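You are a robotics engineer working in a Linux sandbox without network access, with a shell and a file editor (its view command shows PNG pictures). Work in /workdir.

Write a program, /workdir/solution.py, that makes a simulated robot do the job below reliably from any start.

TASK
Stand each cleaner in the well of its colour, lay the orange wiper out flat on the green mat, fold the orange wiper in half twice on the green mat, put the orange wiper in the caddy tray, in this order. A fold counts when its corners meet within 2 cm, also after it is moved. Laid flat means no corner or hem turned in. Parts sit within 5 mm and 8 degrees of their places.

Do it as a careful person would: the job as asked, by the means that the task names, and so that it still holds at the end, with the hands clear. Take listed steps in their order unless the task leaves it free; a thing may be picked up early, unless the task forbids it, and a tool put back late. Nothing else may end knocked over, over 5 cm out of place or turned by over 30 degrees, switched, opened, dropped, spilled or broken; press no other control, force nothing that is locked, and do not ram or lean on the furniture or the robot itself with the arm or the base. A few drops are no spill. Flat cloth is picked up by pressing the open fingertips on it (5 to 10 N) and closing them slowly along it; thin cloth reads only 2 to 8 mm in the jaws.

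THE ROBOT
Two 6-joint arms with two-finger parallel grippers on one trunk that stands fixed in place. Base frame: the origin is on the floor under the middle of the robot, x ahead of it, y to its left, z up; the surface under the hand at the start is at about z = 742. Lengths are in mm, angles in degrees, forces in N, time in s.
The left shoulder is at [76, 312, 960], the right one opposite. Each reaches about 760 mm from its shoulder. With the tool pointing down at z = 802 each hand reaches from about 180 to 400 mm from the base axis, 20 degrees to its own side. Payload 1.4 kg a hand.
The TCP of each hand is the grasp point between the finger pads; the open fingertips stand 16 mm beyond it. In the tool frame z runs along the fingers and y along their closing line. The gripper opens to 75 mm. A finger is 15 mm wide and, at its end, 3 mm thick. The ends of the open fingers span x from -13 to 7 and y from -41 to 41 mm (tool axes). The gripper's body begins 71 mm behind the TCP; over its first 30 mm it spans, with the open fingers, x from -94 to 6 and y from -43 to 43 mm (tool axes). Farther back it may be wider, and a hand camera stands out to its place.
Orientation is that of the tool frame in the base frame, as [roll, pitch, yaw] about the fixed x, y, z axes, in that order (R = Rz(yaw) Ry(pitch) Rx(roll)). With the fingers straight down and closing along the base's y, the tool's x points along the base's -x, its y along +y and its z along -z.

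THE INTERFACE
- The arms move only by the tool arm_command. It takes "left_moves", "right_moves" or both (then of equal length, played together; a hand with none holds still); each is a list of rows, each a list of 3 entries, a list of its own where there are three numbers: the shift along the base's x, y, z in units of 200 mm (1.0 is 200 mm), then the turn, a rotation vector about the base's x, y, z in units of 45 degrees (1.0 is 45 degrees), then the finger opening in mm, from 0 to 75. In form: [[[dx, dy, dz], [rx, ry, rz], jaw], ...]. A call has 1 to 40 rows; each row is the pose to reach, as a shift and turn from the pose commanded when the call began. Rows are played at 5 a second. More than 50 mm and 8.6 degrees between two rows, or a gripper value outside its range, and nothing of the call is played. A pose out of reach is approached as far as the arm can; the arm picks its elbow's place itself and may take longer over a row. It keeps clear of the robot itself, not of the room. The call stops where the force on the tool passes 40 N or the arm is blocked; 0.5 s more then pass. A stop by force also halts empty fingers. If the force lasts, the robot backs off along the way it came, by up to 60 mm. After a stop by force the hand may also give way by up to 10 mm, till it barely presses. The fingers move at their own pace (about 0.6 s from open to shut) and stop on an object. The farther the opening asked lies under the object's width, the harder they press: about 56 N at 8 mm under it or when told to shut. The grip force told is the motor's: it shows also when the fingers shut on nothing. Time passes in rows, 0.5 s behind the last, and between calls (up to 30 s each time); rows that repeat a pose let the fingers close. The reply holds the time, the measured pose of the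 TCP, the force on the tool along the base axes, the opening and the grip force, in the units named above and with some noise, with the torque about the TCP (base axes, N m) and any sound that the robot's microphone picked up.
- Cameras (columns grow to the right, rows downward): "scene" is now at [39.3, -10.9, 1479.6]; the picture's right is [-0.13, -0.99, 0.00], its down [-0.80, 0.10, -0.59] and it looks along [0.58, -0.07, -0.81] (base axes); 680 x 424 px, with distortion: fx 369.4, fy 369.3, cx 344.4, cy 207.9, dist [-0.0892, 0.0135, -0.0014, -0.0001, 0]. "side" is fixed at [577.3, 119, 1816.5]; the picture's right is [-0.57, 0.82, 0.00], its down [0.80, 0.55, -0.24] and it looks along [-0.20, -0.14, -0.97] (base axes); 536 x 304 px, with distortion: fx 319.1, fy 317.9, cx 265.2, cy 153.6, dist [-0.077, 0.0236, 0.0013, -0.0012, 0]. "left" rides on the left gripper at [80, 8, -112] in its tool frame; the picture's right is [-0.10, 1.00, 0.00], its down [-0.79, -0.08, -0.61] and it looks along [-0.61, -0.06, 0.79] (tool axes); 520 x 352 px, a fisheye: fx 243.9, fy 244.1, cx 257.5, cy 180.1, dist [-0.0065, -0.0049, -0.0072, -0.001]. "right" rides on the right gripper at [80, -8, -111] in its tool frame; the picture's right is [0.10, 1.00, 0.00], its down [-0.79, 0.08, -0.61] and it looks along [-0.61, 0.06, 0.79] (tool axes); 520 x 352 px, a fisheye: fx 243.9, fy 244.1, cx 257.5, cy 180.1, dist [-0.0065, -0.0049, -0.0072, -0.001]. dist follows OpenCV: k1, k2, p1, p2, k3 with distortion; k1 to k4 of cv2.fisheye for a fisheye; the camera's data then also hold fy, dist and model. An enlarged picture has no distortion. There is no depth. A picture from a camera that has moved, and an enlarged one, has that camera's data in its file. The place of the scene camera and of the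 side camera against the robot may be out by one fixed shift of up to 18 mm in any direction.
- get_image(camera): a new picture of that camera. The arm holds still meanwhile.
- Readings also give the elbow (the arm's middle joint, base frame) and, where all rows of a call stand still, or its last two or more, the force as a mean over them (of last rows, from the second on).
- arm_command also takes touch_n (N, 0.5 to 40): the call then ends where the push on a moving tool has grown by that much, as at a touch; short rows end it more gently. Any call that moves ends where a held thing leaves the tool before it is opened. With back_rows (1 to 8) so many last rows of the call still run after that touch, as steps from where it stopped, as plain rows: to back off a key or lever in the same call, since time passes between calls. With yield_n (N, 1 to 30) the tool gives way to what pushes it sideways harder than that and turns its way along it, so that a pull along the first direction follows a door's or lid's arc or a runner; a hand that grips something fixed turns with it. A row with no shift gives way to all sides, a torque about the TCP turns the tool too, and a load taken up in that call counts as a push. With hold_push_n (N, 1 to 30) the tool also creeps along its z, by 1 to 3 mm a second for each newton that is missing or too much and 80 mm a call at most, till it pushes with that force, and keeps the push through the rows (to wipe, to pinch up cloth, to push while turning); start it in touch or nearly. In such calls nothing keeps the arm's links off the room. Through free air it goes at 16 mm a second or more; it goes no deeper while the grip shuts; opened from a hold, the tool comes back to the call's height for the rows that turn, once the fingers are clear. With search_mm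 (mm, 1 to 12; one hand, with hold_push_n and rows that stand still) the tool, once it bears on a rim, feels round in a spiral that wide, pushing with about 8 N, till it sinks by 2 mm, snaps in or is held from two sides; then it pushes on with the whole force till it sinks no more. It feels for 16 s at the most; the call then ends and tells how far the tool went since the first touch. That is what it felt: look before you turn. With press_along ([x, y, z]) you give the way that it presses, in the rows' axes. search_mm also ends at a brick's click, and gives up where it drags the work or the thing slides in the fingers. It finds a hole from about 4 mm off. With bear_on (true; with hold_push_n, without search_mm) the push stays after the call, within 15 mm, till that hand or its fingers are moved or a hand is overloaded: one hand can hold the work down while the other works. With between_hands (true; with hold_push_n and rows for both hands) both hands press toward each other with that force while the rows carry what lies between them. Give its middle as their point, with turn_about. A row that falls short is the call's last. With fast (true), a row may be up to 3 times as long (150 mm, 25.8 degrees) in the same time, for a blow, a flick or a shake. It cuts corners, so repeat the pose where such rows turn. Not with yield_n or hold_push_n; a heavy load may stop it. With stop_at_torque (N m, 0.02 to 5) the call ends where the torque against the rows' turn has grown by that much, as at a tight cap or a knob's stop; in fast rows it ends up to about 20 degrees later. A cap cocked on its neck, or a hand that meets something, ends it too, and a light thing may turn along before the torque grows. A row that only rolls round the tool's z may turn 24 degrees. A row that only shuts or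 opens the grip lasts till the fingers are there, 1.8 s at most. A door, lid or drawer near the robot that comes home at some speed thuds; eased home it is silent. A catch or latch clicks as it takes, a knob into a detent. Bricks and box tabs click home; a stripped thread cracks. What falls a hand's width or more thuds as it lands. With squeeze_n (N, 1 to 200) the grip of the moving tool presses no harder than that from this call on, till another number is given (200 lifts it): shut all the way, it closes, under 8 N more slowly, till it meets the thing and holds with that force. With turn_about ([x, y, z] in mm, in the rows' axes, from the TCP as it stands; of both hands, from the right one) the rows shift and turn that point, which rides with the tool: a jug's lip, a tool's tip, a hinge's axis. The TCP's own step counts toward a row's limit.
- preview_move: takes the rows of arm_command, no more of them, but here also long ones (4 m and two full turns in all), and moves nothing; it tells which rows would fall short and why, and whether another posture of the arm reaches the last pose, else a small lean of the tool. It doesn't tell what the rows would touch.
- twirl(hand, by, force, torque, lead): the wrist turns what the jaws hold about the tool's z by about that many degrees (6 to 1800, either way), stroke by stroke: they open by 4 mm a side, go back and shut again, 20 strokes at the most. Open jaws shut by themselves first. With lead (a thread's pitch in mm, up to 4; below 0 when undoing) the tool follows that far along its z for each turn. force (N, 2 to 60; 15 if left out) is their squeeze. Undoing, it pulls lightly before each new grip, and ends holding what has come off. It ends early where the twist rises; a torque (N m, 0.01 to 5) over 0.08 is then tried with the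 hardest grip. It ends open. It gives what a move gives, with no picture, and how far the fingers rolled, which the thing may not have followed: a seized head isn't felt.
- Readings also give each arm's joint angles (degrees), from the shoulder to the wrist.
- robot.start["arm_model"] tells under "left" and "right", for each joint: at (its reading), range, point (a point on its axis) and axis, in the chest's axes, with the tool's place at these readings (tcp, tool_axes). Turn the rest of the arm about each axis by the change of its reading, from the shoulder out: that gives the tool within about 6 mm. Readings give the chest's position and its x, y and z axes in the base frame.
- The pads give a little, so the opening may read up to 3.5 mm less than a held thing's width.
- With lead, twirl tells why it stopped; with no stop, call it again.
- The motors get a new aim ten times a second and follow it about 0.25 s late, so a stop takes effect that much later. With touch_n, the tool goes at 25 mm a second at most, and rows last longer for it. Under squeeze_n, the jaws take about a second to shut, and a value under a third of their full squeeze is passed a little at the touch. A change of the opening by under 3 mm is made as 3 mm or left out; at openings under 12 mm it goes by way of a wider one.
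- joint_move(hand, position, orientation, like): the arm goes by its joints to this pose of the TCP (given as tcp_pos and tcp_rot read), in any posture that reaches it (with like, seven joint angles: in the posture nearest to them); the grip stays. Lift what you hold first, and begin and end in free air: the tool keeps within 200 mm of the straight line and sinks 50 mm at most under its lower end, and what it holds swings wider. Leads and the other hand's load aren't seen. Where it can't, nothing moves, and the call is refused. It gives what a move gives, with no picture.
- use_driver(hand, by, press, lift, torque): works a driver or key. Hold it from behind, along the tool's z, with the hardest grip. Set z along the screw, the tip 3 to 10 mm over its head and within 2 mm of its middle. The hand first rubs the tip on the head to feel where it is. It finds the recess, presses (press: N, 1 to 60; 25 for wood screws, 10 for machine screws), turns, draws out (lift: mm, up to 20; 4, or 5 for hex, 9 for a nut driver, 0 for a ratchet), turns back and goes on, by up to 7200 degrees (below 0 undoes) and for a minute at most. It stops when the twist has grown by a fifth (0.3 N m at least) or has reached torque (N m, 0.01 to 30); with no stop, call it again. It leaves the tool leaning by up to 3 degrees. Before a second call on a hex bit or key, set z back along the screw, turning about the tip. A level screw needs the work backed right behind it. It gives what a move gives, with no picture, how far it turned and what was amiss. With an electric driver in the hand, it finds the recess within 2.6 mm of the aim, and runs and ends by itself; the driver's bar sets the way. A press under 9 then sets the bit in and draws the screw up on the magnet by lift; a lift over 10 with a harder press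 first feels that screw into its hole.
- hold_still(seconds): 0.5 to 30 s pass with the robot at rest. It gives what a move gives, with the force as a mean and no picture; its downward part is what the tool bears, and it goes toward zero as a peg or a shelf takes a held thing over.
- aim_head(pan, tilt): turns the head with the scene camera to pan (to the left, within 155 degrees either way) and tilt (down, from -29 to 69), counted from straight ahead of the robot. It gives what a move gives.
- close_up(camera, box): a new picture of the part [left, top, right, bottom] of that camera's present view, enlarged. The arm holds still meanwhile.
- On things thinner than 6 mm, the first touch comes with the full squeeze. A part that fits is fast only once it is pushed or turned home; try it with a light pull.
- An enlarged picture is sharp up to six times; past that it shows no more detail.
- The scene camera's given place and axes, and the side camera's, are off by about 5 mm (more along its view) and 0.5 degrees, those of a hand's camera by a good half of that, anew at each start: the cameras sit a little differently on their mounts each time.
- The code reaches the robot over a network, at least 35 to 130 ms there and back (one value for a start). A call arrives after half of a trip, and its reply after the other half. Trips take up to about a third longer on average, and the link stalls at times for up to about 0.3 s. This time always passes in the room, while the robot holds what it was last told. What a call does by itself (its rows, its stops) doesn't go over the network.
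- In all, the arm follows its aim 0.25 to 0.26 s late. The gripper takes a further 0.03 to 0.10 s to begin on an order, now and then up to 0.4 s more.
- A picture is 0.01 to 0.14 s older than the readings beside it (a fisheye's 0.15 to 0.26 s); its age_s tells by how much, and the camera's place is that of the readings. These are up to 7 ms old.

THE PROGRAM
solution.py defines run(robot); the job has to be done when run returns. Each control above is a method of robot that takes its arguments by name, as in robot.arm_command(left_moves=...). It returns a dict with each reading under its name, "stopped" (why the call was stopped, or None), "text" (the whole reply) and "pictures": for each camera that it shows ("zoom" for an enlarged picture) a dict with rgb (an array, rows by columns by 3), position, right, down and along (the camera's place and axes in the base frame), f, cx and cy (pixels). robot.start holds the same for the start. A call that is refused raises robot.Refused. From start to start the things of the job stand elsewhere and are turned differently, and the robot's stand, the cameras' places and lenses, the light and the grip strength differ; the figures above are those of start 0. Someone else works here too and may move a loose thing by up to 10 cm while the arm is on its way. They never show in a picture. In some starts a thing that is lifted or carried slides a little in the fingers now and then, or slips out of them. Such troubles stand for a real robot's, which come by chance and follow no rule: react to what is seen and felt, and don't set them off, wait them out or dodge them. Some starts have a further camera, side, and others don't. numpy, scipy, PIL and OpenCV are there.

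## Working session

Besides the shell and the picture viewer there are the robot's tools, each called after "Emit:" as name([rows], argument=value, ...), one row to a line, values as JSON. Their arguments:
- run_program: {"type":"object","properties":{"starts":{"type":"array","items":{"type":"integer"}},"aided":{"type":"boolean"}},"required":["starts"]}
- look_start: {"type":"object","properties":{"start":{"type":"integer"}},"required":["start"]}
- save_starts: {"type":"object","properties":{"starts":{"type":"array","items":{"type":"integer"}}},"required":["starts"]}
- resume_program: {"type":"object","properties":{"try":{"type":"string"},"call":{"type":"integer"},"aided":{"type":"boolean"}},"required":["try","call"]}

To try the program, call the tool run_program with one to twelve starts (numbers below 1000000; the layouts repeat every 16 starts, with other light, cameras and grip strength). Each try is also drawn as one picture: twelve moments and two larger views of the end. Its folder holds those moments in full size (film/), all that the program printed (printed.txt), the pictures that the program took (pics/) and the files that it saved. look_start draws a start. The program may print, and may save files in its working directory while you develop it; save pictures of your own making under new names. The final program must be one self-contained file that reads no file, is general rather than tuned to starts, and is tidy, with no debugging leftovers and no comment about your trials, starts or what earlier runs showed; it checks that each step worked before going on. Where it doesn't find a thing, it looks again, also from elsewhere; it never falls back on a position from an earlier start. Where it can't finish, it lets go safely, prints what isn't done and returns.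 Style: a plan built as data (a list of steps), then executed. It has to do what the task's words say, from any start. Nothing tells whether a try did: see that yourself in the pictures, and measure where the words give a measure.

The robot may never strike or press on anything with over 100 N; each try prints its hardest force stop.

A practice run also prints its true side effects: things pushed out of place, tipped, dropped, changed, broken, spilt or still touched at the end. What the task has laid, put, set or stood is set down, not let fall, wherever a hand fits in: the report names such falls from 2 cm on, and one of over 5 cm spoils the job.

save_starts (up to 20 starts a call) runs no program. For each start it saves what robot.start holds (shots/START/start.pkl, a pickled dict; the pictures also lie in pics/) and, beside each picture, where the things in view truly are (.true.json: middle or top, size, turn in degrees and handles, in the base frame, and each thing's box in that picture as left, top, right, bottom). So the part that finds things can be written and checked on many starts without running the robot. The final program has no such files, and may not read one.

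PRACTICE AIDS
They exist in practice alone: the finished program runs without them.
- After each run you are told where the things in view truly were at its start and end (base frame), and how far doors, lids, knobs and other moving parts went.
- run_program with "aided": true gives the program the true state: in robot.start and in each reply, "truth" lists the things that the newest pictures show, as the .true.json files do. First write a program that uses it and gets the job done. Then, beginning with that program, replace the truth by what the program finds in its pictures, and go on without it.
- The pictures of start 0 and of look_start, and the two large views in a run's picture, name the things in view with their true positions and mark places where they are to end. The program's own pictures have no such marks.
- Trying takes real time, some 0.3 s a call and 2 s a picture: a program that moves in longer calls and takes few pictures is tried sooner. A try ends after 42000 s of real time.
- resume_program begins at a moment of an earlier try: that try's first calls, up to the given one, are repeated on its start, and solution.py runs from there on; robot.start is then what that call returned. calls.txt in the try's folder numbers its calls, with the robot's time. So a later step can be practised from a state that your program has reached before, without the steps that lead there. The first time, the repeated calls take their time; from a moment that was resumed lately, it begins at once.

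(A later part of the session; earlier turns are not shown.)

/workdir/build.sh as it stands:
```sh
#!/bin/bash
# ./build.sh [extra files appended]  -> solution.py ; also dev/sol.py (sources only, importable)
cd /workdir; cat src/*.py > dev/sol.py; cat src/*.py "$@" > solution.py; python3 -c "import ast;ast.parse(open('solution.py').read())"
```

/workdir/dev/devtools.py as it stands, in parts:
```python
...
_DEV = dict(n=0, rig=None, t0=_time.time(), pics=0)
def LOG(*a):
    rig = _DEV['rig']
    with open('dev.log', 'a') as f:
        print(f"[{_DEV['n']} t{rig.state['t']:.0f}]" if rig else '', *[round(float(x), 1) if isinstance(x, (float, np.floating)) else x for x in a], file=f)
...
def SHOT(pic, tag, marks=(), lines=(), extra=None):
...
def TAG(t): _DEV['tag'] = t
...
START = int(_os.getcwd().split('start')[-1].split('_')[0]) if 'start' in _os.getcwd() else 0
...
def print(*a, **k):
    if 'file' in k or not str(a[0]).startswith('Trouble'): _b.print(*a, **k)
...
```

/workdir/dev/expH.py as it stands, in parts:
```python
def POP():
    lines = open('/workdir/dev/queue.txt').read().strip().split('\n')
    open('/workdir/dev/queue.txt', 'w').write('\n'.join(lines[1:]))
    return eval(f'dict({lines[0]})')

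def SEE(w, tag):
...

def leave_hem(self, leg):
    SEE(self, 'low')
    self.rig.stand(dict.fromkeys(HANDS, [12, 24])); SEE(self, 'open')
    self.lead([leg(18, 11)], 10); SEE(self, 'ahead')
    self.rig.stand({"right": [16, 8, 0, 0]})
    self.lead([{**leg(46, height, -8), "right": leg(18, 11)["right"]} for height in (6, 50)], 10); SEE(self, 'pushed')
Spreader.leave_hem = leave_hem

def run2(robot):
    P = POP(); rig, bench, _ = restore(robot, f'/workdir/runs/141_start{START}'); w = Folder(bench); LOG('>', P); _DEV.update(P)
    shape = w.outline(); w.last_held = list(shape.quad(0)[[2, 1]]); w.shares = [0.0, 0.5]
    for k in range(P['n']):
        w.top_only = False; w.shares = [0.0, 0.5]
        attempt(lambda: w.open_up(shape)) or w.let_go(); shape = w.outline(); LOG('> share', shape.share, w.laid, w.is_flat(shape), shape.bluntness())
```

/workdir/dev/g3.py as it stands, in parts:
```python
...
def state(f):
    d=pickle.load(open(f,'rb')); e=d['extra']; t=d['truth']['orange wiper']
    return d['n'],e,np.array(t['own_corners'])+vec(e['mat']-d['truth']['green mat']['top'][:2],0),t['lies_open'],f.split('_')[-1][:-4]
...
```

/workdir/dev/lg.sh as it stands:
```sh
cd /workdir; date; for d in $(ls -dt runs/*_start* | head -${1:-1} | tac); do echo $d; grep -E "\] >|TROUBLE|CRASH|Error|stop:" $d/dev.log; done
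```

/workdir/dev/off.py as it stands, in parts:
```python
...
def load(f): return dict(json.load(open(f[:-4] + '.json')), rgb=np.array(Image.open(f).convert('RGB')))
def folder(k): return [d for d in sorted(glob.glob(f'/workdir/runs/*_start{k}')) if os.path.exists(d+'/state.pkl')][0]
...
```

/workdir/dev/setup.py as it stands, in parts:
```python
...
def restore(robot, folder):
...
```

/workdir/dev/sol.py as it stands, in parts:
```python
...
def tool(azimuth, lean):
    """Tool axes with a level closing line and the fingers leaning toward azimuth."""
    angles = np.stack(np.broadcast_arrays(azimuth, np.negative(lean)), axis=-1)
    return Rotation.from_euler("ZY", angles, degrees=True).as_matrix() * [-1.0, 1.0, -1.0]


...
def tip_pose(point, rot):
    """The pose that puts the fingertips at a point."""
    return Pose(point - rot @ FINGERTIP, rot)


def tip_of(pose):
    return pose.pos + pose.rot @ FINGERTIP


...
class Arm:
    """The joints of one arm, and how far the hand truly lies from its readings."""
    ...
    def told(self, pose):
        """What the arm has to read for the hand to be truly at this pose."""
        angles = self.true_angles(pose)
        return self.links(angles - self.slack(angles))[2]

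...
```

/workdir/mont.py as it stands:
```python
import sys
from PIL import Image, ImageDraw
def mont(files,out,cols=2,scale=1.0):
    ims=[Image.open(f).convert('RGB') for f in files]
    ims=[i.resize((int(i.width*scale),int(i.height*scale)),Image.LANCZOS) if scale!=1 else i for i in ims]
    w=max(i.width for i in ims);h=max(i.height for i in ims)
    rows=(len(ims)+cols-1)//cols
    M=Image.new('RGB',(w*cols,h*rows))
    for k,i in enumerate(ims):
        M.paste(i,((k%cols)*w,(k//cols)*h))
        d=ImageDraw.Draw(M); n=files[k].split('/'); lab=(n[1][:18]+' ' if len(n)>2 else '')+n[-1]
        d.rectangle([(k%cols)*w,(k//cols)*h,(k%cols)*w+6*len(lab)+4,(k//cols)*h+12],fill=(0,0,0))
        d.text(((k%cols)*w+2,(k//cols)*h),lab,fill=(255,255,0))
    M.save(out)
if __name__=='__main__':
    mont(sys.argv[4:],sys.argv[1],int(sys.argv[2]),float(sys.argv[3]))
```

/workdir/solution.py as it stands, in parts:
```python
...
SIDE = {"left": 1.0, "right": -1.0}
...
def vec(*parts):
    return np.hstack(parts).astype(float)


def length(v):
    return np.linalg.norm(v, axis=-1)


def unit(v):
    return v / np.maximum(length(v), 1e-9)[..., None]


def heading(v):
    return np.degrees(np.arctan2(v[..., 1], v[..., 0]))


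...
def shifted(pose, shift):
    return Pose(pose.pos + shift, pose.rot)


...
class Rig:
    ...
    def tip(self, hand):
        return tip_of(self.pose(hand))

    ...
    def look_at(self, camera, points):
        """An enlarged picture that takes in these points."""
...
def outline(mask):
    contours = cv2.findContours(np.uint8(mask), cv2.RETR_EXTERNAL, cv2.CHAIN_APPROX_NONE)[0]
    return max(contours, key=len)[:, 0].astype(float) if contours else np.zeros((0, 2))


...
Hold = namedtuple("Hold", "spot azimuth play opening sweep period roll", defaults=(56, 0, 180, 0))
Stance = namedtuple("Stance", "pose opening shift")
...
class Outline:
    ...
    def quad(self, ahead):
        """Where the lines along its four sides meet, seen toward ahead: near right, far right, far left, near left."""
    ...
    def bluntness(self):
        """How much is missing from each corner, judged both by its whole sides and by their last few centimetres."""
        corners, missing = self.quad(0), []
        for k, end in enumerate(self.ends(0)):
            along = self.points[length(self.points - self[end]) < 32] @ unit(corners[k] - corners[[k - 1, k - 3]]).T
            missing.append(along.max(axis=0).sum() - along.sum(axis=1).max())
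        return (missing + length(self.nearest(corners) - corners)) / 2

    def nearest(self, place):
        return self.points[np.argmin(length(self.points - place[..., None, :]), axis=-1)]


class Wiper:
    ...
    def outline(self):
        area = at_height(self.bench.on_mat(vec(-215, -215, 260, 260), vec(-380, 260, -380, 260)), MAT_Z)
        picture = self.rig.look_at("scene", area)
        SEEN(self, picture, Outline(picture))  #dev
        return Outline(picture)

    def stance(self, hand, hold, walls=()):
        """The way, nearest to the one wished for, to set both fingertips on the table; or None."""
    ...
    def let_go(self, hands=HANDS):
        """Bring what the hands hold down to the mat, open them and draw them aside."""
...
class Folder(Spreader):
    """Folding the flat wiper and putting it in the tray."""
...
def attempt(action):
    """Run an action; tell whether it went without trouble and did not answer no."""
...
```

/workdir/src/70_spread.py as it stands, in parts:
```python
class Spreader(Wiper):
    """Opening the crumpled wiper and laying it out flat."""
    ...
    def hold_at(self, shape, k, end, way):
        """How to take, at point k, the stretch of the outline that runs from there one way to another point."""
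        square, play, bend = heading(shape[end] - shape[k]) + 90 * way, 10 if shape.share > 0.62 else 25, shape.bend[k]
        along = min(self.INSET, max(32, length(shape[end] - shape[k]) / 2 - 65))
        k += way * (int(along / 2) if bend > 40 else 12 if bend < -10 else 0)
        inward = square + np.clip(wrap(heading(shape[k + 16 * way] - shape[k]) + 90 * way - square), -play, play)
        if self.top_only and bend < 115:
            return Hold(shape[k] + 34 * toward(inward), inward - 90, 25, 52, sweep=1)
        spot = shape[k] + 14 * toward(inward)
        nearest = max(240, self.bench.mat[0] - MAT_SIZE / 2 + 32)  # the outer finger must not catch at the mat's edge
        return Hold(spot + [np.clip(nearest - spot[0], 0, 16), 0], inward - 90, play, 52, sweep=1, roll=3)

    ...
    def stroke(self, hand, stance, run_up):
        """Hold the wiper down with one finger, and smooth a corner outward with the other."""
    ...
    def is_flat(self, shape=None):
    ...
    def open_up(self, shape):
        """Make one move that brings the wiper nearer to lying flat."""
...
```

View /workdir/v/m.png

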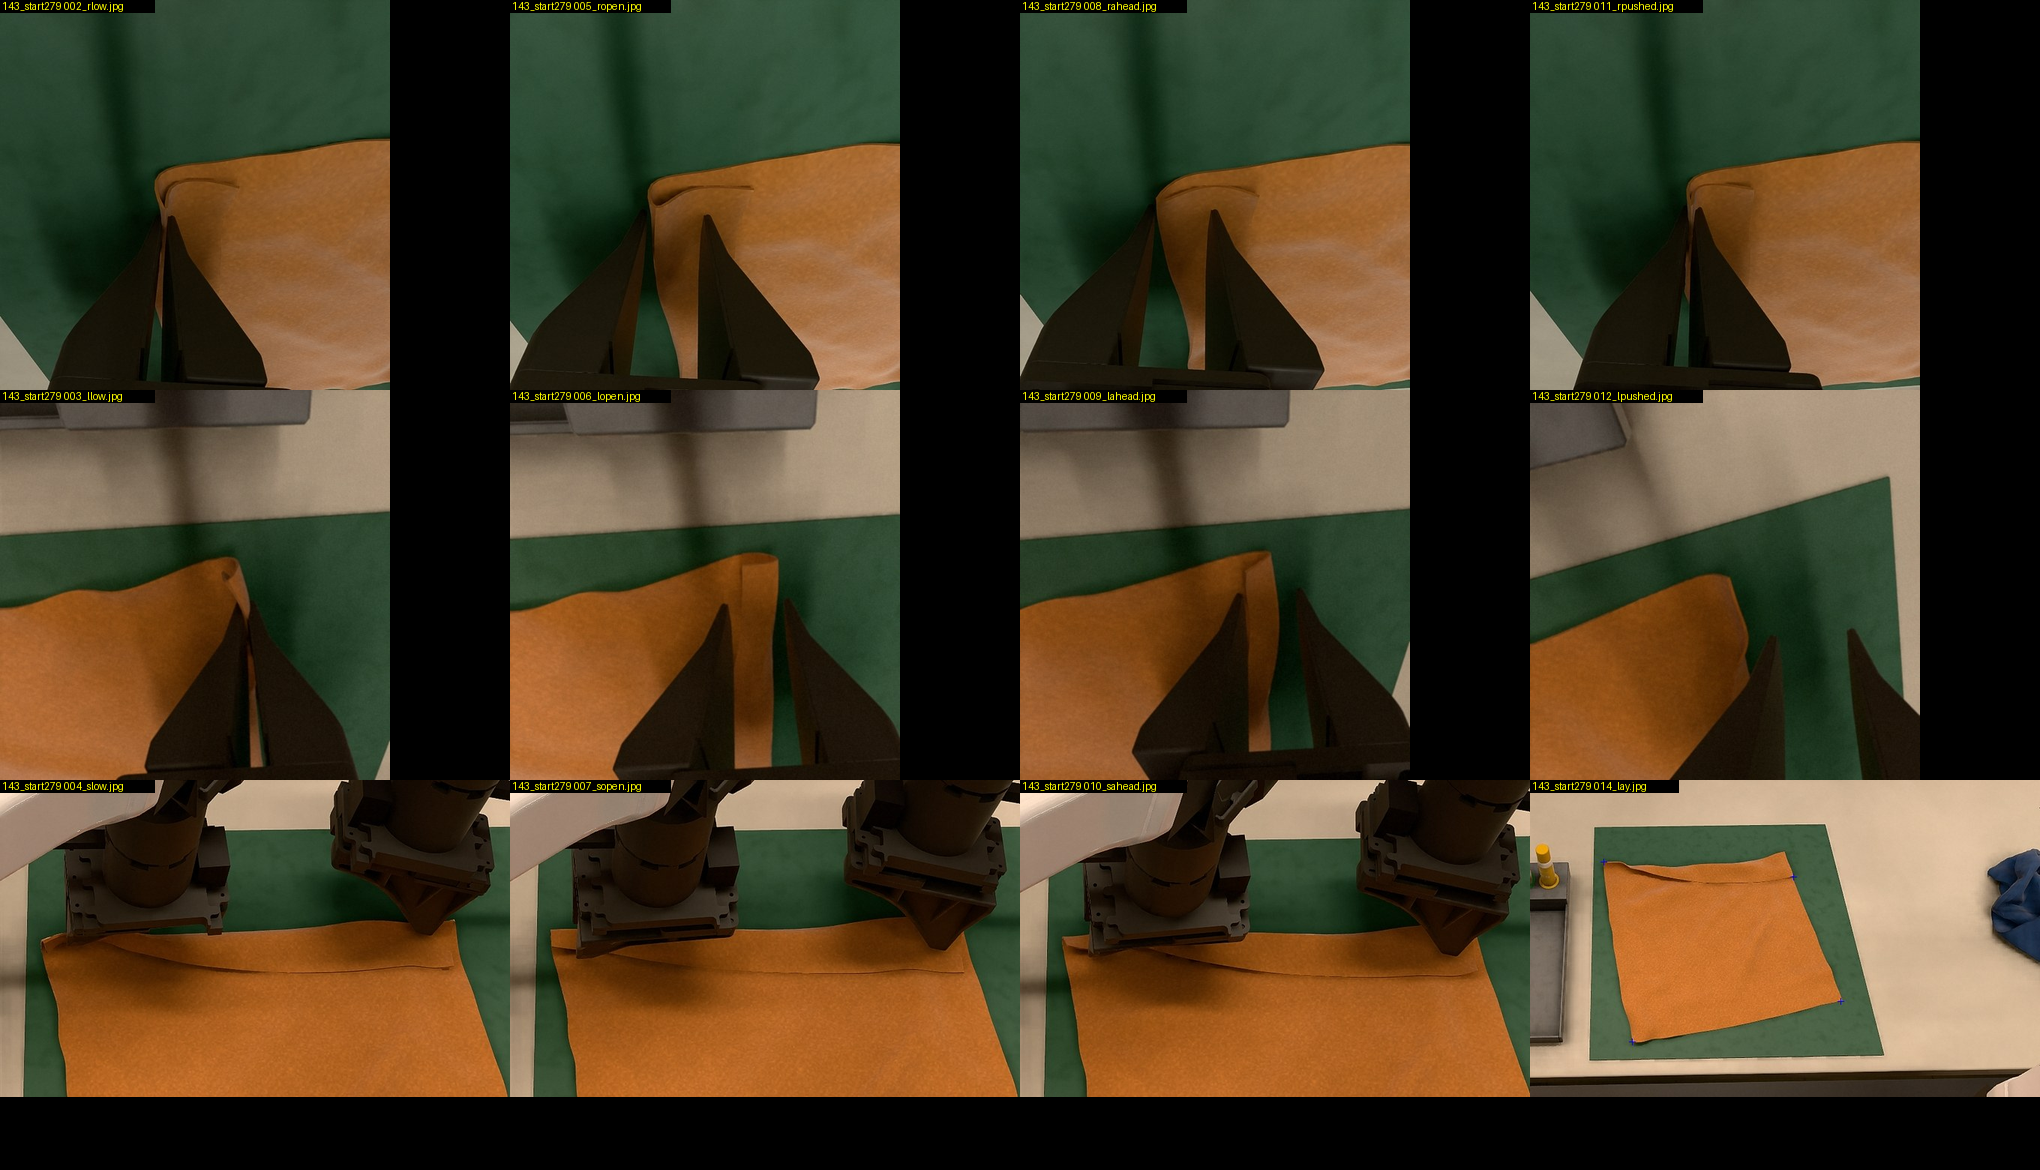

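```bash
cd /workdir; sed -i 's/^        spot = shape\[k\] + 14 \* toward(inward)$/&\n        spot = shape[k] + _DEV.get("depth", 14) * toward(inward)  #dev/' src/70_spread.py
python - <<'P'
s=open('/workdir/dev/expH.py').read()
s=s[:s.index('def leave_hem')]+'''
def leave_hem(self, leg):
    SEE(self, 'low')
    _leave(self, leg)
_leave = Spreader.leave_hem; Spreader.leave_hem = leave_hem
_H = HAND
def HAND(h, tag=''):
    _H(h, tag); rig = _DEV['rig']
    if _DEV.get('pinch') and tag[:4] in ('down', 'shut'):
        t = rig.tip(h); SHOT(rig.look_at(h, [[t[0] + dx, t[1] + 12 * SIDE[h], z] for dx in (-65, 65) for z in (742, 765)]), h[0] + tag[:4])

def hemstroke(w, hand, inset):
    shape = w.outline(); c = shape.quad(0); ahead = unit(c[1] + c[2] - c[0] - c[3])
    a, b, n = (c[1], c[2], c[0]) if hand == 'right' else (c[2], c[1], c[3])
    d = np.clip(296 - length(a - n), 15, 45); edge = shape.nearest(a + inset * unit(b - a))
    st = w.stance(hand, Hold(edge - (d + 18 - 37) * ahead, heading(-ahead) - 90, 12, 74, sweep=1, roll=-1.5))
    LOG('> hem', hand, d); w.stroke(hand, Stance(shifted(st.pose, vec(15 * ahead, 0)), st.opening, st.shift), vec(-15 * ahead, 0)); TAG('hem')

def run2(robot):
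    P = POP(); rig, bench, _ = restore(robot, f'/workdir/runs/141_start{START}'); w = Folder(bench); LOG('>', P); _DEV.update(P)
    shape = w.outline(); w.last_held = list(shape.quad(0)[[2, 1]])
    for what, *a in P['do']:
        w.top_only = False; w.shares = [0.0, 0.5]
        if what == 'lay': _DEV['depth'] = a[0]; w.laid = False; attempt(lambda: w.open_up(shape)) or w.let_go()
        elif what == 'hem': hemstroke(w, *a)
        shape = w.outline(); LOG('> share', what, a, int(1000 * shape.share), w.laid, w.is_flat(shape), shape.bluntness())
'''
open('/workdir/dev/expH.py','w').write(s)
P
echo "pinch=1, see=('right','left'), do=[('lay',14),('hem','right',60),('lay',4)]" > dev/queue.txt; ./build.sh dev/devtools.py dev/setup.py dev/expH.py; python -c "import ast;ast.parse(open('solution.py').read())"
```

```text
(no output)
```

Emit:
resume_program(try="141_start279", call=213, aided=true)

```text
start 279: the program ran to its end; ended at 506 s after 72 calls; force stops 0; side effects: none; picture: runs/144_start279/film.png
truly, at the start (base frame, mm): contact cleaner can middle [645.0, 67.0, 802.0], turned -102.0 degrees; alcohol bottle middle [666.0, 193.0, 790.0], turned 33.0 degrees; swab tube middle [633.0, 260.0, 785.0], turned -95.0 degrees; grease pen middle [547.0, 226.0, 795.0], turned -104.0 degrees; orange wiper middle [417.0, -176.0, 760.0], its own corners [[520.0, -158.0, 743.0], [464.0, -223.0, 743.0], [378.0, -210.0, 743.0], [403.0, -65.0, 752.0]], 25% lying open; green mat top [410.0, -145.0, 742.0], turned 90.0 degrees; caddy tray top [344.0, 180.0, 744.0], turned 90.0 degrees; blue lead middle [344.0, 483.0, 743.0]; black lead middle [344.0, 381.0, 743.0]; brown lead middle [344.0, 585.0, 743.0]; blue plug middle [472.0, 459.0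, 746.0], turned -90.0 degrees; blue plug middle [472.0, 507.0, 746.0], turned -90.0 degrees; black plug middle [472.0, 405.0, 746.0], turned -90.0 degrees; brown plug middle [472.0, 561.0, 746.0], turned -90.0 degrees; black plug middle [472.0, 357.0, 746.0], turned -90.0 degrees; brown plug middle [472.0, 609.0, 746.0], turned -90.0 degrees
truly, at the end (base frame, mm): contact cleaner can middle [474.0, 248.0, 807.0], turned -141.0 degrees; alcohol bottle middle [474.0, 193.0, 795.0], turned -36.0 degrees; swab tube middle [474.0, 146.0, 790.0], turned -165.0 degrees; grease pen middle [474.0, 107.0, 800.0], turned -114.0 degrees; orange wiper middle [380.0, -117.0, 745.0], its own corners [[247.0, -277.0, 744.0], [226.0, 19.0, 743.0], [518.0, 33.0, 754.0], [478.0, -247.0, 752.0]], 92% lying open; green mat top [410.0, -145.0, 742.0], turned 90.0 degrees; caddy tray top [344.0, 180.0, 744.0], turned 90.0 degrees; blue lead middle [344.0, 483.0, 743.0]; black lead middle [344.0, 381.0, 743.0]; brown lead middle [344.0, 585.0, 743.0]; blue work t-shirt middle [424.0, -666.0, 786.0], its own corners (two of the hem, then the upper outer ends) [[522.0, -709.0, 742.0], [490.0, -690.0, 741.0], [520.0, -626.0, 770.0], [520.0, -641.0, 744.0]], the middle of its top edge [365.0, -645.0, 819.0], 12% lying open; blue plug middle [472.0, 459.0, 746.0], turned -90.0 degrees; blue plug middle [472.0, 507.0, 746.0], turned -90.0 degrees; black plug middle [472.0, 405.0, 746.0], turned -90.0 degrees; brown plug middle [472.0, 561.0, 746.0], turned -90.0 degrees; black plug middle [472.0, 357.0, 746.0], turned -90.0 degrees
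```

```bash
cd /workdir; dev/lg.sh; d=$(ls -dt runs/*_start* | head -1); python mont.py v/m.png 6 0.6 $(ls $d/my/*.jpg | tail -n +2)
```

```text
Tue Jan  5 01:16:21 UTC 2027
runs/144_start279
[0 t378] > {'pinch': 1, 'see': ('right', 'left'), 'do': [('lay', 14), ('hem', 'right', 60), ('lay', 4)]}
[22 t414] > low [([498.0, 18.0, 759.0], 2.3, [-8.0, 19.0, 13.0]), ([500.0, -236.0, 759.0], 2.1, [-23.0, -15.0, 7.0])]
[33 t439] > share lay [14] 846 True False [4.2 3.4 2.  5. ]
[34 t439] > hem right 45.0
[43 t456] > share hem ['right', 60] 879 True False [4.2 9.1 3.  5.3]
[60 t482] > low [([499.0, 10.0, 758.0], 2.1, [-2.0, 23.0, 13.0]), ([497.0, -226.0, 756.0], 2.3, [-11.0, -13.0, 1.0])]
[69 t506] > share lay [4] 926 False False [4.  3.9 4.6 2.6]
```

View /workdir/v/m.png

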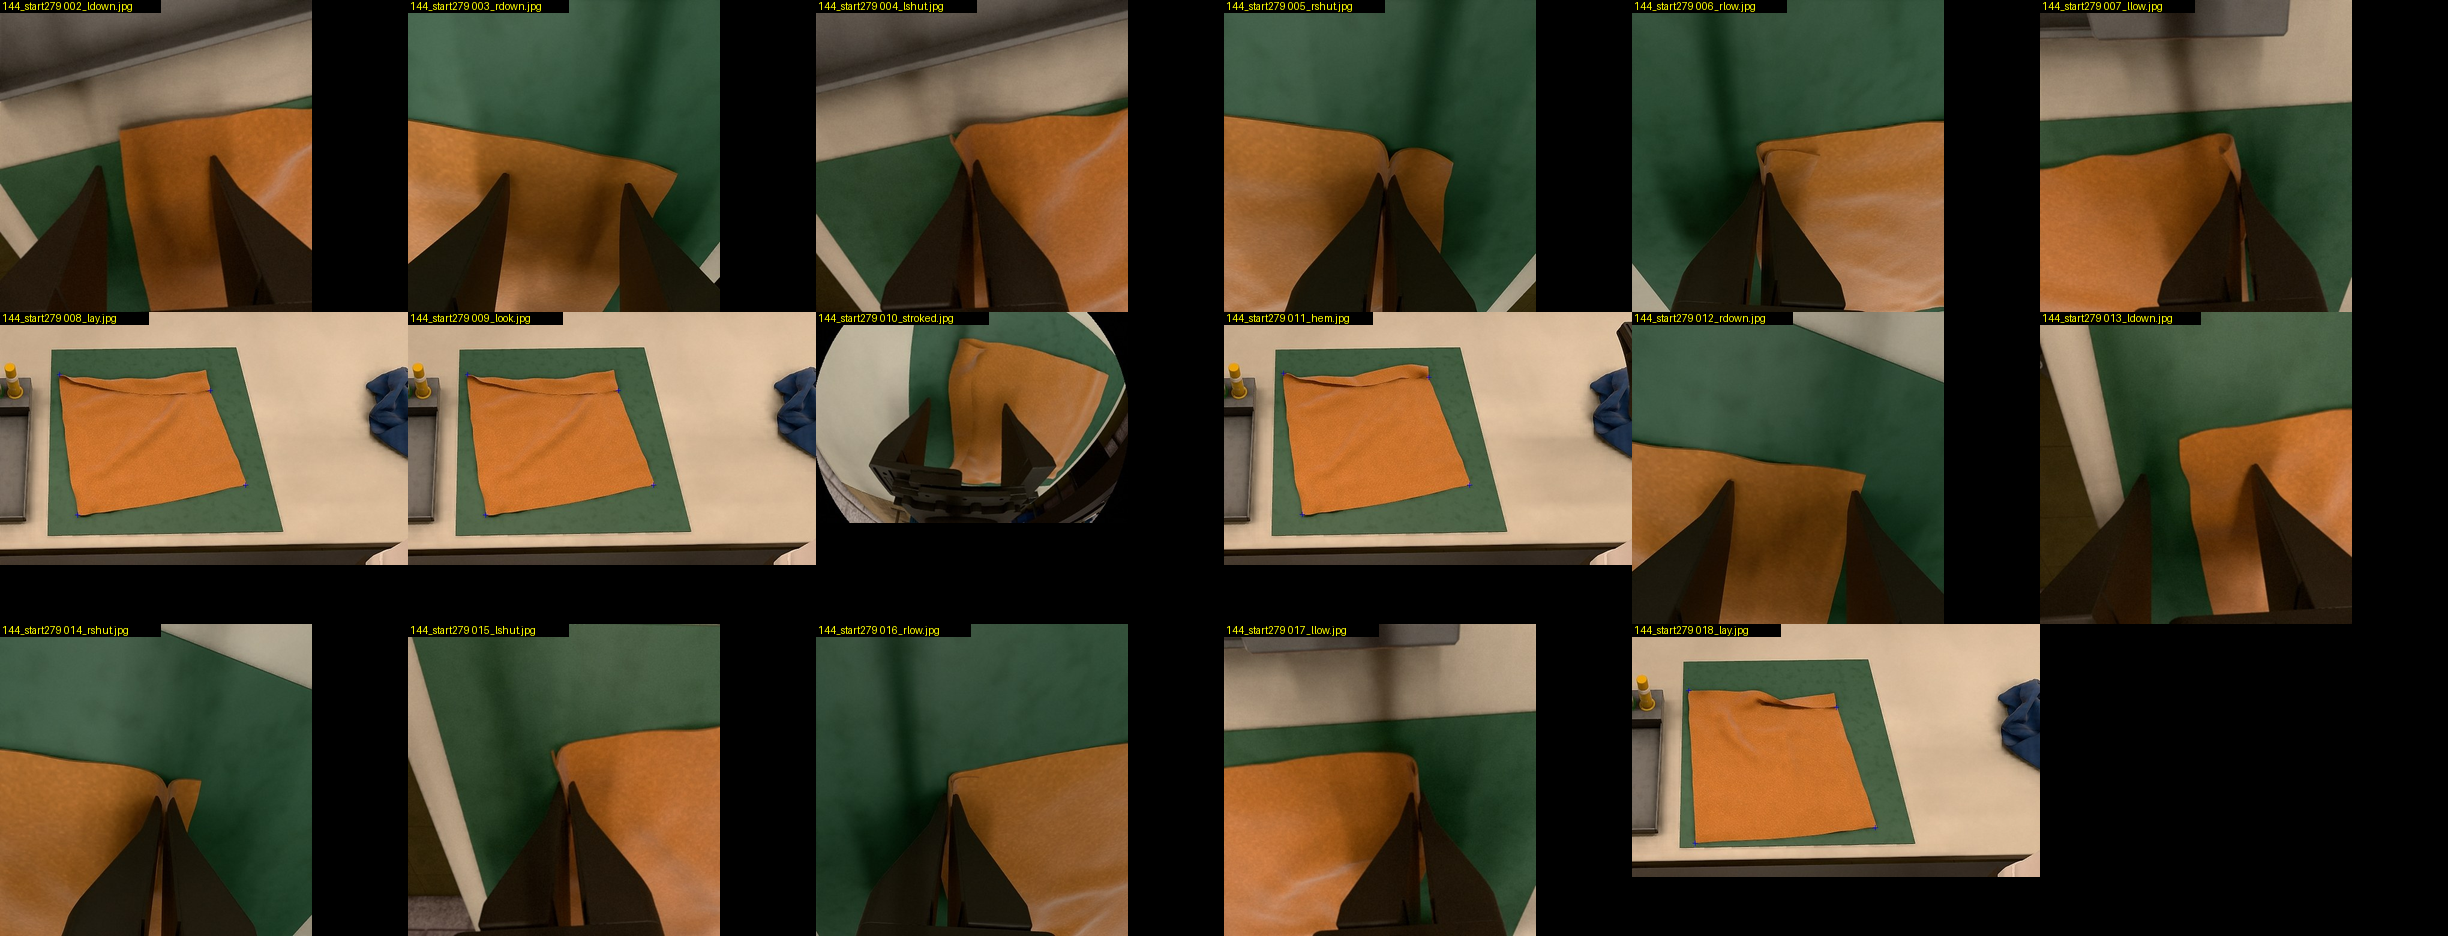

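```bash
cd /workdir; grep -E "down|shut|==|PAIR" runs/144_start279/dev.log | cut -c1-260; sed -n '/^class Arm/,/^class Rig/p' src/10_geometry.py src/20_rig.py | head -120; sed -n '/def true_arm(/,$p' src/40_bench.py
```

```text
[1 t378] == look 0.867 C [[273, -232, 749], [296, 57, 746], [575, 34, 759], [478, -229, 747]] d [289, 280, 280, 205, 402, 339] top 769.0 open 0.86
[1 t378] PAIR 369.7
[8 t392] down [304.5  31.2 744. ] left tip [304.1  31.7 748.1] az -97.3 lean -0.2 roll 3.0 F [-0.8, 0.3, 10.3] w 52.2 0.1
[9 t392] down [ 288.3 -211.3  744. ] right tip [ 290.6 -210.2  763.2] az 93.5 lean 10.4 roll -3.9 F [-1.1, -0.4, 4.6] w 52.1 0.4
[11 t395] shut left tip [320.2  31.7 746.6] az -96.6 lean -0.7 roll 0.8 F [-5.3, 1.5, 10.6] w 2.3 51.1
[12 t395] shut right tip [ 305.5 -209.1  759. ] az 93.1 lean 10.4 roll -1.6 F [-3.9, -2.0, 5.0] w 2.1 51.1
[33 t439] == lay 0.846 C [[498, -256, 750], [530, 32, 763], [259, 0, 748], [309, -287, 743]] d [290, 273, 291, 191, 350, 388] top 763.0 open 0.84
[34 t439] == look 0.846 C [[498, -256, 750], [530, 32, 763], [259, 0, 748], [309, -287, 743]] d [290, 273, 291, 191, 350, 388] top 763.0 open 0.84
[43 t456] == hem 0.879 C [[523, -247, 758], [537, 33, 758], [260, -1, 748], [309, -287, 743]] d [280, 279, 290, 218, 360, 393] top 765.0 open 0.88
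[43 t456] PAIR 373.2
[48 t467] down [ 309.9 -264.6  744. ] right tip [ 309.1 -265.1  757.6] az 103.1 lean 0.0 roll -3.0 F [-0.4, 1.3, 13.7] w 52.2 0.0
[49 t467] down [267.6 -24.9 744. ] left tip [267.1 -23.7 747.1] az -83.3 lean 5.0 roll 2.6 F [-1.3, 1.2, 8.8] w 52.2 0.1
[51 t470] shut right tip [ 321.7 -264.2  754.5] az 103.2 lean -0.5 roll -0.1 F [-5.3, -0.1, 11.6] w 2.3 50.5
[52 t470] shut left tip [285.6 -21.1 746. ] az -82.8 lean 4.4 roll 1.0 F [-5.1, 1.1, 9.9] w 2.1 51.6
[69 t506] == lay 0.927 C [[256, -272, 744], [235, 24, 743], [527, 38, 754], [487, -242, 752]] d [296, 292, 282, 233, 411, 366] top 767.0 open 0.92
class Arm:
    """The joints of one arm, and how far the hand truly lies from its readings."""

    LIMITS = np.array([[-110.0, -60, 26, -88, -70, -118], [110, 118, 170, 88, 70, 118]])
    WRIST, MOTOR = vec(44.0, 0.0, 166.3), 42.0  # from the wrist to the TCP; the radius of the wrist's motor
    SAG = vec(0, 0.065, 0.1, 0.25, 0.7, 0)  # degrees for each N m that a joint bears
    # The errors are: six joint zeros, shift and tilt of the base, turn and shift of the camera.
    USUAL_ERRORS = vec(0, -0.6, 0.3, np.zeros(6), 0.1, -0.7, np.zeros(6))
    ERROR_SPREAD = vec(0.5, 0.5, 0.5, 1.3, 1.5, 3, 5, 5, 5, 0.2, 0.3, 0.3, 0.3, 0.3, 2.8, 2.8, 2.8)

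    def __init__(self, hand):
        self.base = vec(60, 300 * SIDE[hand], 960)
        self.errors = self.USUAL_ERRORS

    def lower(self, by):
        """Take note that the hand is truly lower than was thought."""
        self.errors = self.errors - by * np.eye(len(self.errors))[8]

    def bearing(self, point):
        return heading(point[..., :2] - self.base[:2])

    def angles(self, pose):
        """Joint angles, from the base to the wrist, for one pose or an array of them."""
        upper_arm, forearm = 264.0, np.hypot(245.0, 60.0)
        wrist = pose.pos - pose.rot @ self.WRIST - self.base
        swing = heading(wrist)
        hand = turn(-np.multiply.outer(swing, UP)) @ pose.rot * [-1, 1, -1]
        pitch = np.arctan2(hand[..., 0, 2], hand[..., 2, 2])
        out = length(wrist[..., :2]) - 20.0 + 74.0 * np.sin(pitch)
        rise = wrist[..., 2] + 74.0 * np.cos(pitch)
        bend = np.arccos(np.clip((out ** 2 + rise ** 2 - upper_arm ** 2 - forearm ** 2)
                                 / (2 * upper_arm * forearm), -1, 1))
        shoulder = np.arctan2(out, rise) - np.arctan2(forearm * np.sin(bend), upper_arm + forearm * np.cos(bend))
        elbow = bend + np.arctan2(60.0, 245.0)
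        return np.degrees(np.stack([np.radians(swing), shoulder, elbow, pitch + np.pi - shoulder - elbow,
                                    -np.arcsin(np.clip(hand[..., 1, 2], -1, 1)),
                                    np.arctan2(hand[..., 1, 0], hand[..., 1, 1])], axis=-1))

    def links(self, angles):
        """Axis and place of each joint, and the pose of the tool."""
        axes, places, place, rot = [], [], self.base, np.eye(3)
        chain = ((2, (20, 0, 0)), (1, (0, 0, 264)), (1, (-60, 0, 245)),
                 (1, (0, 0, -74)), (0, (0, 0, 0)), (2, (-44, 0, -166.3)))
        for angle, (axis, link) in zip(angles - [0, 0, 0, 180, 0, 0], chain):
            axes.append(rot[:, axis])
            places.append(place)
            rot = rot @ turn(angle * np.eye(3)[axis])
            place = place + rot @ link
        return np.array(axes), np.array(places), Pose(place, rot * [-1, 1, -1])

    def slack(self, angles):
        """How far the joints stand from their readings."""
        axes, places, pose = self.links(angles)
        centres = np.vstack([(places[1:4] + places[2:5]) / 2,
                             places[4] + [[0, 0, 30], [15, 0, 90]] @ pose.rot.T])
        moments = np.cross(centres - places[:, None], -0.00981 * UP) * vec(1.2, 1.0, 0.4, 0.4, 0.7)[:, None]
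        return self.errors[:6] + self.SAG * np.triu(np.einsum("jmk,jk->jm", moments, axes), -1).sum(axis=1)

    def true(self, read):
        angles, tilt = self.angles(read), turn(vec(self.errors[9:11], 0))
        pose = self.links(angles + self.slack(angles))[2]
        return Pose(self.base + self.errors[6:9] + tilt @ (pose.pos - self.base), tilt @ pose.rot)

    def true_angles(self, pose):
        tilt = turn(vec(self.errors[9:11], 0))
        return self.angles(Pose(self.base + (pose.pos - self.base - self.errors[6:9]) @ tilt, tilt.T @ pose.rot))

    def told(self, pose):
        """What the arm has to read for the hand to be truly at this pose."""
        angles = self.true_angles(pose)
        return self.links(angles - self.slack(angles))[2]

    def room(self, pose):
        """Degrees left to the nearest joint limit; below 0 if out of reach."""
        angles = self.true_angles(pose) - self.errors[:6]
        return np.minimum(angles - self.LIMITS[0], self.LIMITS[1] - angles).min(axis=-1)

    def motor(self, pose):
        """The middle of the motor that stands out from the wrist, for one pose or an array of them."""
        wrist = pose.pos - pose.rot @ self.WRIST
        return wrist + 70 * unit(np.cross(pose.rot[..., 2], at_height(leftward(wrist[..., :2] - self.base[:2]), 0)))

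    def limbs(self, pose):
        """The upper arm, the forearm and the wrist, as obstacles to the other hand."""
        joints, motor = self.links(self.true_angles(pose))[1], self.motor(pose)
        return [Link(joints[1], joints[2], 60.0), Link(joints[2], joints[3], 55.0),
                Link(joints[3], motor, self.MOTOR), Link(joints[4], motor, self.MOTOR)]

    def clearance(self, pose, points, obstacles):
        """The least distance from points of the tool, and from the wrist's motor, to the obstacles."""
        motor = self.motor(pose)
        return np.min([clearance(pose, points, obstacles)]
                      + [thing.distance(motor) - self.MOTOR for thing in obstacles if not isinstance(thing, Wall)], axis=0)

    def camera(self, read, mount):
        """The true pose of a camera that is said to sit at mount in the tool frame."""
        pose = self.true(read)
        return Pose(pose.pos + pose.rot @ (mount.pos + self.errors[14:]),
                    pose.rot @ turn(self.errors[11:14]) @ mount.rot)

    def swing_to(self, start, end, draw):
        """Poses on the way that turns all joints evenly, with the hand drawn in on the way by draw."""
        first, last = self.angles(start), self.angles(end)
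        poses = []
        for share in np.linspace(0, 1, 21)[1:-1]:
            pose = self.links(first + (last - first) * share)[2]
            poses.append(shifted(pose, vec(-draw * np.sin(np.pi * share) * toward(self.bearing(pose.pos)), 0)))
        return poses + [end]


def gripper_points(opening):
    """Points on the surface of the hand, in the tool frame."""
    points = []
    for z, back, thick in ((15, -8, 3), (5, -13, 4), (-5, -21, 7), (-16, -30, 10), (-28, -41, 15),
                           (-39, -55, 22), (-48, -72, 29), (-55, -95, 31), (-70, -95, 31)):
        for x in np.linspace(back, 7, 2 + int(-back / 14)):
            points += [(x, side * (opening / 2 + out), z)
                       for side in (-1, 1) for out in np.linspace(0, thick, 2 + thick // 16)]
    points += itertools.product(np.linspace(-94, 6, 8), np.linspace(-46, 46, 7), (-64, -88))
    for z in (-105, -125, -145, -170, -200, -240):
    def true_arm(self, hand):
        """Find how far a hand lies from its readings, by its camera's views of the mat and of its own fingers."""
        rig, arm, views, brightness = self.rig, self.rig.arms[hand], [], 0
        for swerve, lean, height in ((55, 25, 930), (35, -5, 990), (5, 32, 935), (-10, 0, 930),
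                                     (-35, 25, 990), (-60, 0, 950)):
            azimuth = arm.bearing(self.mat) + swerve * SIDE[hand]
            back = min((height - 640) * np.tan(np.radians(lean + 24)) - 90, 160)
            spot = self.mat - back * toward(azimuth)
            spot[0] = np.clip(spot[0], 270 + lean, 450)
            self.travel({hand: self.aloft(hand, at_height(spot, height), tool(azimuth, lean))}, {hand: 75})
            picture = Picture(rig.call("get_image", camera=hand)["pictures"][hand])
            brightness = np.maximum(brightness, picture.rgb.max(axis=-1))
            border = mat_border(picture)[::3]
            if len(border) > 40:
                views.append((rig.reading(hand), rig.mount(hand, picture), picture.rays(border) @ picture.rot))
        if len(views) < 3:
            raise Trouble(f"the {hand} hand's camera does not show the mat")
        picture.pos, picture.rot = mount = rig.mount(hand, picture)
        ends = np.array([vec(5, side * (rig.width(hand) / 2 + 2.5), 16) for side in (-1, 1)])
        seen = np.array([finger_end(brightness, near) for near in picture.pixels(ends)])
        KEEP('calib_' + hand, dict(views=views, brightness=brightness, picture=picture.__dict__, ends=ends, seen=seen, mat=self.mat, yaw=self.mat_yaw))  #dev

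        def misses(x):
            arm.errors = Arm.USUAL_ERRORS + x * Arm.ERROR_SPREAD
            cameras = [(arm.camera(read, mount), rays) for read, mount, rays in views]
            return vec(*[mat_misfit(eye.pos, rays @ eye.rot.T, self.mat, self.mat_yaw) for eye, rays in cameras])

        def prior(x):
            errors = x * Arm.ERROR_SPREAD
            picture.pos, picture.rot = mount.pos + errors[14:], turn(errors[11:14]) @ mount.rot
            return vec(x, (picture.pixels(ends) - seen).ravel() / 0.7)

        x = robust_fit(misses, np.zeros(len(Arm.ERROR_SPREAD)), (60, 15, 4), prior, weight=1 / 12)
        LOG(hand, len(views), 'errors', x, np.median(abs(misses(x))))  #dev
        if np.median(abs(misses(x))) > 4:
            raise Trouble(f"the {hand} hand's pictures do not agree with its readings")
        self.park(hand)

    def true_arms(self):
        for hand in list(self.untrue):
            self.true_arm(hand)
            self.untrue.remove(hand)
```

```bash
cd /workdir; cat dev/rebuild.py; cat > dev/t11.py <<'P'
exec(open('/workdir/dev/off.py').read())
for k in sorted(range(244,280),key=lambda k:(k%16,k)):
    s=pickle.load(open(folder(k)+'/state.pkl','rb')); a=Arm('right'); a.errors=s['errors']['right']
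    p=tip_pose(vec(290,-220,744),tool(93,5)); d=tip_of(p)-tip_of(a.told(p))
    print(k%16,k,(a.errors-Arm.USUAL_ERRORS)/Arm.ERROR_SPREAD,d.round())
P
python dev/t11.py; sed -n '/^def mat_border/,/^class /p' src/40_bench.py | head -60
```

```text
# rebuild state.pkl of a clean run from its pictures: python rebuild.py RUN START  (needs shots/START)
import sys, glob, json, pickle, os
from PIL import Image
src = open('/workdir/old/clean_132.py').read(); exec(src)
run_, start = sys.argv[1:3]; d = f'/workdir/runs/{run_}_start{start}'
st = pickle.load(open(f'/workdir/shots/{start}/start.pkl', 'rb'))
def load(f): return dict(json.load(open(f[:-4] + '.json')), rgb=np.array(Image.open(f).convert('RGB')))
pics = {c: [f for f in sorted(glob.glob(f'{d}/pics/*_{c}.png'), key=lambda f: int(os.path.basename(f).split('_')[0]))][1:] for c in ('scene', 'left', 'right')}
class R:
    start = st
    class Refused(Exception): pass
    def aim_head(self, **k): return {}
    def get_image(self, camera):
        p = load(pics[camera].pop(0)); r = dict(pictures={camera: p})
        if camera != 'scene':
            q = Picture(p); m = rig.mounts[camera]; rot = q.rot @ m.rot.T
            r[camera + '_tcp_pos'] = q.pos - rot @ m.pos; r[camera + '_tcp_rot'] = Rotation.from_matrix(rot).as_euler('xyz', degrees=True)
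        return r
Bench.travel = Bench.park = Bench.aloft = lambda *a, **k: None
rig = Rig(R()); bench = Bench(rig); bench.find_mat(); bench.true_arms()
truth = {}
for f in glob.glob(f'/workdir/shots/{start}/pics/*.true.json'):
    j = json.load(open(f)); j = j['things'] if isinstance(j, dict) else j
    truth.update({t['name']: t for t in j})
print(bench.mat, truth['green mat']['top'], rig.arms['right'].errors.round(1))
pickle.dump(dict(errors={h: rig.arms[h].errors for h in HANDS}, scene=tuple(rig.scene_error), mat=bench.mat, yaw=bench.mat_yaw, things={k: (type(v).__name__, tuple(v)) for k, v in bench.things.items()}, truth=truth), open(d + '/state.pkl', 'wb'))
0 256 [ 0.3 -0.8 -0.8 -0.6 -1.3  0.2 -1.9 -0.6 -0.3 -0.2  0.5 -0.7 -0.8 -0.6  0.7 -0.3  0.1] [-1. -6.  3.]
0 272 [ 0.6 -2.  -0.7 -0.3 -1.3  0.2 -1.   1.6 -1.6  0.2  0.1  0.4  0.2  0.3 -0.9 -0.5 -0.1] [ 4.  6. -0.]
1 257 [-0.1  0.4  0.2  0.4  0.3 -1.5  2.2  0.4  0.1  0.2  0.1 -0.2 -0.2  0.   0.7  1.1  0.4] [2. 0. 2.]
1 273 [-0.9  0.2 -0.2  0.4  0.1 -1.7 -0.5 -0.4  0.1  0.2  0.6  0.3 -0.8  0.5 -0.1  0.  -1.8] [-9. -6.  2.]
2 258 [-0.7 -0.5 -0.   0.1 -1.4 -0.6 -0.3 -0.6 -0.7  0.2  0.9  0.7 -1.5  0.1  0.4  0.9 -0.1] [ -1. -11.  -0.]
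2 274 [ 0.5  0.2  0.   0.1 -1.4 -0.7  0.2  1.  -0.3  0.6  0.8  0.8 -1.   0.2  0.5  0.7 -0.5] [-1. -1.  1.]
3 259 [-0.2  0.3 -0.2  0.8 -0.1 -0.8  0.6 -0.5 -0.3  0.3  1.6  0.6 -0.4  0.1  1.5  0.3 -1.9] [-5. -6. -1.]
3 275 [-1.1  1.   0.3  0.4 -0.4 -0.7  1.9  0.1  0.2  0.3  0.8 -0.  -1.6 -0.  -0.4  0.7  0.2] [ 3. -6.  1.]
4 244 [-0.1  0.  -0.3 -1.1  1.  -0.5 -0.5 -1.7 -0.  -0.3  0.7 -0.9 -1.4 -0.3  0.3  1.6  0.4] [-0. -3.  1.]
4 260 [-0.3  0.2 -0.5 -1.1  0.9 -0.2 -1.3  0.6  0.1  0.4  0.7  0.7 -0.2 -0.3 -0.2  1.3 -0.3] [-3.  9.  2.]
4 276 [-0.2  0.3 -0.5 -1.1  0.7 -0.3 -1.4 -0.4  0.   0.2  1.   0.1 -1.2 -0.2  1.3  0.8 -0.3] [-4.  3.  1.]
5 245 [ 0.4 -0.1  0.4  0.8 -1.4 -0.4  2.3  1.4  0.   0.8  0.6  1.1  0.  -0.1 -0.7  0.6 -0.2] [ 6. -1.  3.]
5 261 [ 0.2 -0.4  0.1  0.8 -1.4 -0.5  0.3  1.1 -0.6  0.2  0.5  0.1 -0.5 -0.   0.3  0.6  0.1] [-2. -3.  1.]
5 277 [ 0.6  0.3  0.4  0.5 -1.5 -0.6  2.3  0.5  0.1  0.3  0.3 -0.2  0.9 -0.3  0.6  0.2 -2.2] [ 7. -6.  3.]
6 246 [-0.7  0.5 -0.3  0.9 -1.2  0.4  0.9 -0.3  0.3  0.1  0.9  0.5 -0.4 -0.3 -0.2  0.4 -0.3] [  2. -11.   3.]
6 262 [ 1.   0.3  0.2  0.9 -1.1  0.4  2.4  2.2  0.1  0.4  0.2  0.2  0.7 -0.5  0.9  0.9 -0.6] [7. 5. 3.]
6 278 [ 0.7  0.1 -0.1  1.1 -1.1  0.2  1.8  1.5  0.3  0.3  0.4 -1.5 -0.6 -0.9  0.2  0.4 -0.4] [5. 1. 5.]
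7 247 [-2.1  1.8  1.   5.7  0.7  0.9  3.1 -0.8  0.7  0.4  1.3 -1.7 -0.8 -0.6  1.  -0.6 -0.8] [-20. -26.  -2.]
7 263 [-0.8  1.   1.6  5.8  0.9  0.6  2.6  0.4  0.4  0.4  1.  -0.5 -0.6 -0.3 -0.2 -1.1  0. ] [-27. -16.  -3.]
7 279 [-0.2 -0.1  1.3  5.8  1.4  0.6  3.2 -0.1  1.2  0.5  0.4 -0.5  1.4  0.3 -0.9  1.8  0. ] [-20. -13.   5.]
8 248 [ 1.   0.2 -0.2 -1.1 -0.2  1.2 -0.   0.   0.5 -0.9 -0.6 -0.6  0.1 -0.3  0.4  0.2 -1.6] [8. 2. 5.]
8 264 [ 1.5 -0.1 -0.6 -1.1 -0.2  1.2 -0.2  1.3  0.  -0.7 -0.6  0.9 -0.8 -0.   0.6 -0.1 -0. ] [ 9. 11.  4.]
9 249 [ 0.8 -0.3 -0.5 -1.1 -0.7  0.2 -1.4  0.3 -0.  -0.4  0.1 -0.8 -0.5 -0.6 -0.5  0.3  1.5] [1. 2. 4.]
9 265 [-0.   0.4 -0.3 -1.5 -0.6  0.4 -1.   0.9 -0.1 -0.3  0.3  0.6 -1.2 -0.4  0.5  0.9 -0.3] [4. 4. 1.]
10 250 [-0.9 -0.5 -0.9 -3.1  0.5 -0.1 -2.1 -0.8  0.5 -0.6 -0.1 -1.   0.3 -0.3 -0.4  0.3 -0.6] [9. 4. 5.]
10 266 [-0.4 -0.2 -0.9 -3.5  0.4  0.  -3.8 -1.6 -0.  -0.9  0.4 -0.3 -0.2 -0.6  0.3  1.6 -0.4] [1. 2. 1.]
11 251 [-1.7 -0.4 -0.3  0.2  0.3 -1.6 -0.5 -1.2 -0.6  0.1  0.3  0.6 -0.3  0.2 -0.9  1.2  0.2] [-6. -9.  0.]
11 267 [-0.8  0.3 -0.2  0.1 -0.  -1.9 -0.3 -0.6  0.8  0.6  1.5 -1.5 -0.9 -0.3 -0.1  0.2  0.6] [-8. -6.  5.]
12 252 [ 1.1 -0.3 -0.5 -0.2 -0.8  0.8 -0.3 -0.2 -0.  -0.   0.6 -0.7 -0.5 -0.3 -1.2  0.  -0.1] [ 4. -2.  3.]
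12 268 [ 1.2  0.3 -0.1 -0.4 -0.5  0.8 -1.   0.7  0.6 -0.4 -0.1 -0.6  0.1 -0.3 -0.2 -1.  -1.5] [-2.  3.  5.]
13 253 [ 0.1  0.8  0.6  2.1  0.2  0.2  3.4  1.3  0.1  0.5  0.6  0.4  0.2  0.2  0.7 -0.  -0.8] [1. 0. 0.]
13 269 [-0.2  0.4  0.5  2.   0.3  0.3  2.6  0.3 -0.   0.2  0.9  1.1 -0.9  0.5 -0.1  0.1 -1.7] [-1. -5.  0.]
14 254 [ 0.5 -0.4 -0.1 -1.1  1.1 -0.  -2.8 -0.7  0.  -0.7 -0.3  0.4 -0.9  0.  -0.4  0.5 -0.8] [-10.   3.   3.]
14 270 [ 0.2 -0.1  0.1 -1.1  1.   0.1  2.2  0.8 -0.   0.1  0.2 -0.2 -1.2 -0.2  0.2  1.3  0.4] [14. 10.  1.]
15 255 [-0.6 -0.6 -0.5 -0.3  1.  -1.  -0.2 -0.3 -0.4  0.3  0.5 -0.4 -0.2  0.1  0.5  0.6 -0.6] [-2.  3.  1.]
15 271 [-0.6 -0.3 -0.2 -0.4  1.1 -1.2 -1.8 -0.9 -0.1 -0.   0.8  0.8 -1.7 -0.2  1.1  0.5 -0.4] [-12.  -1.   1.]
```

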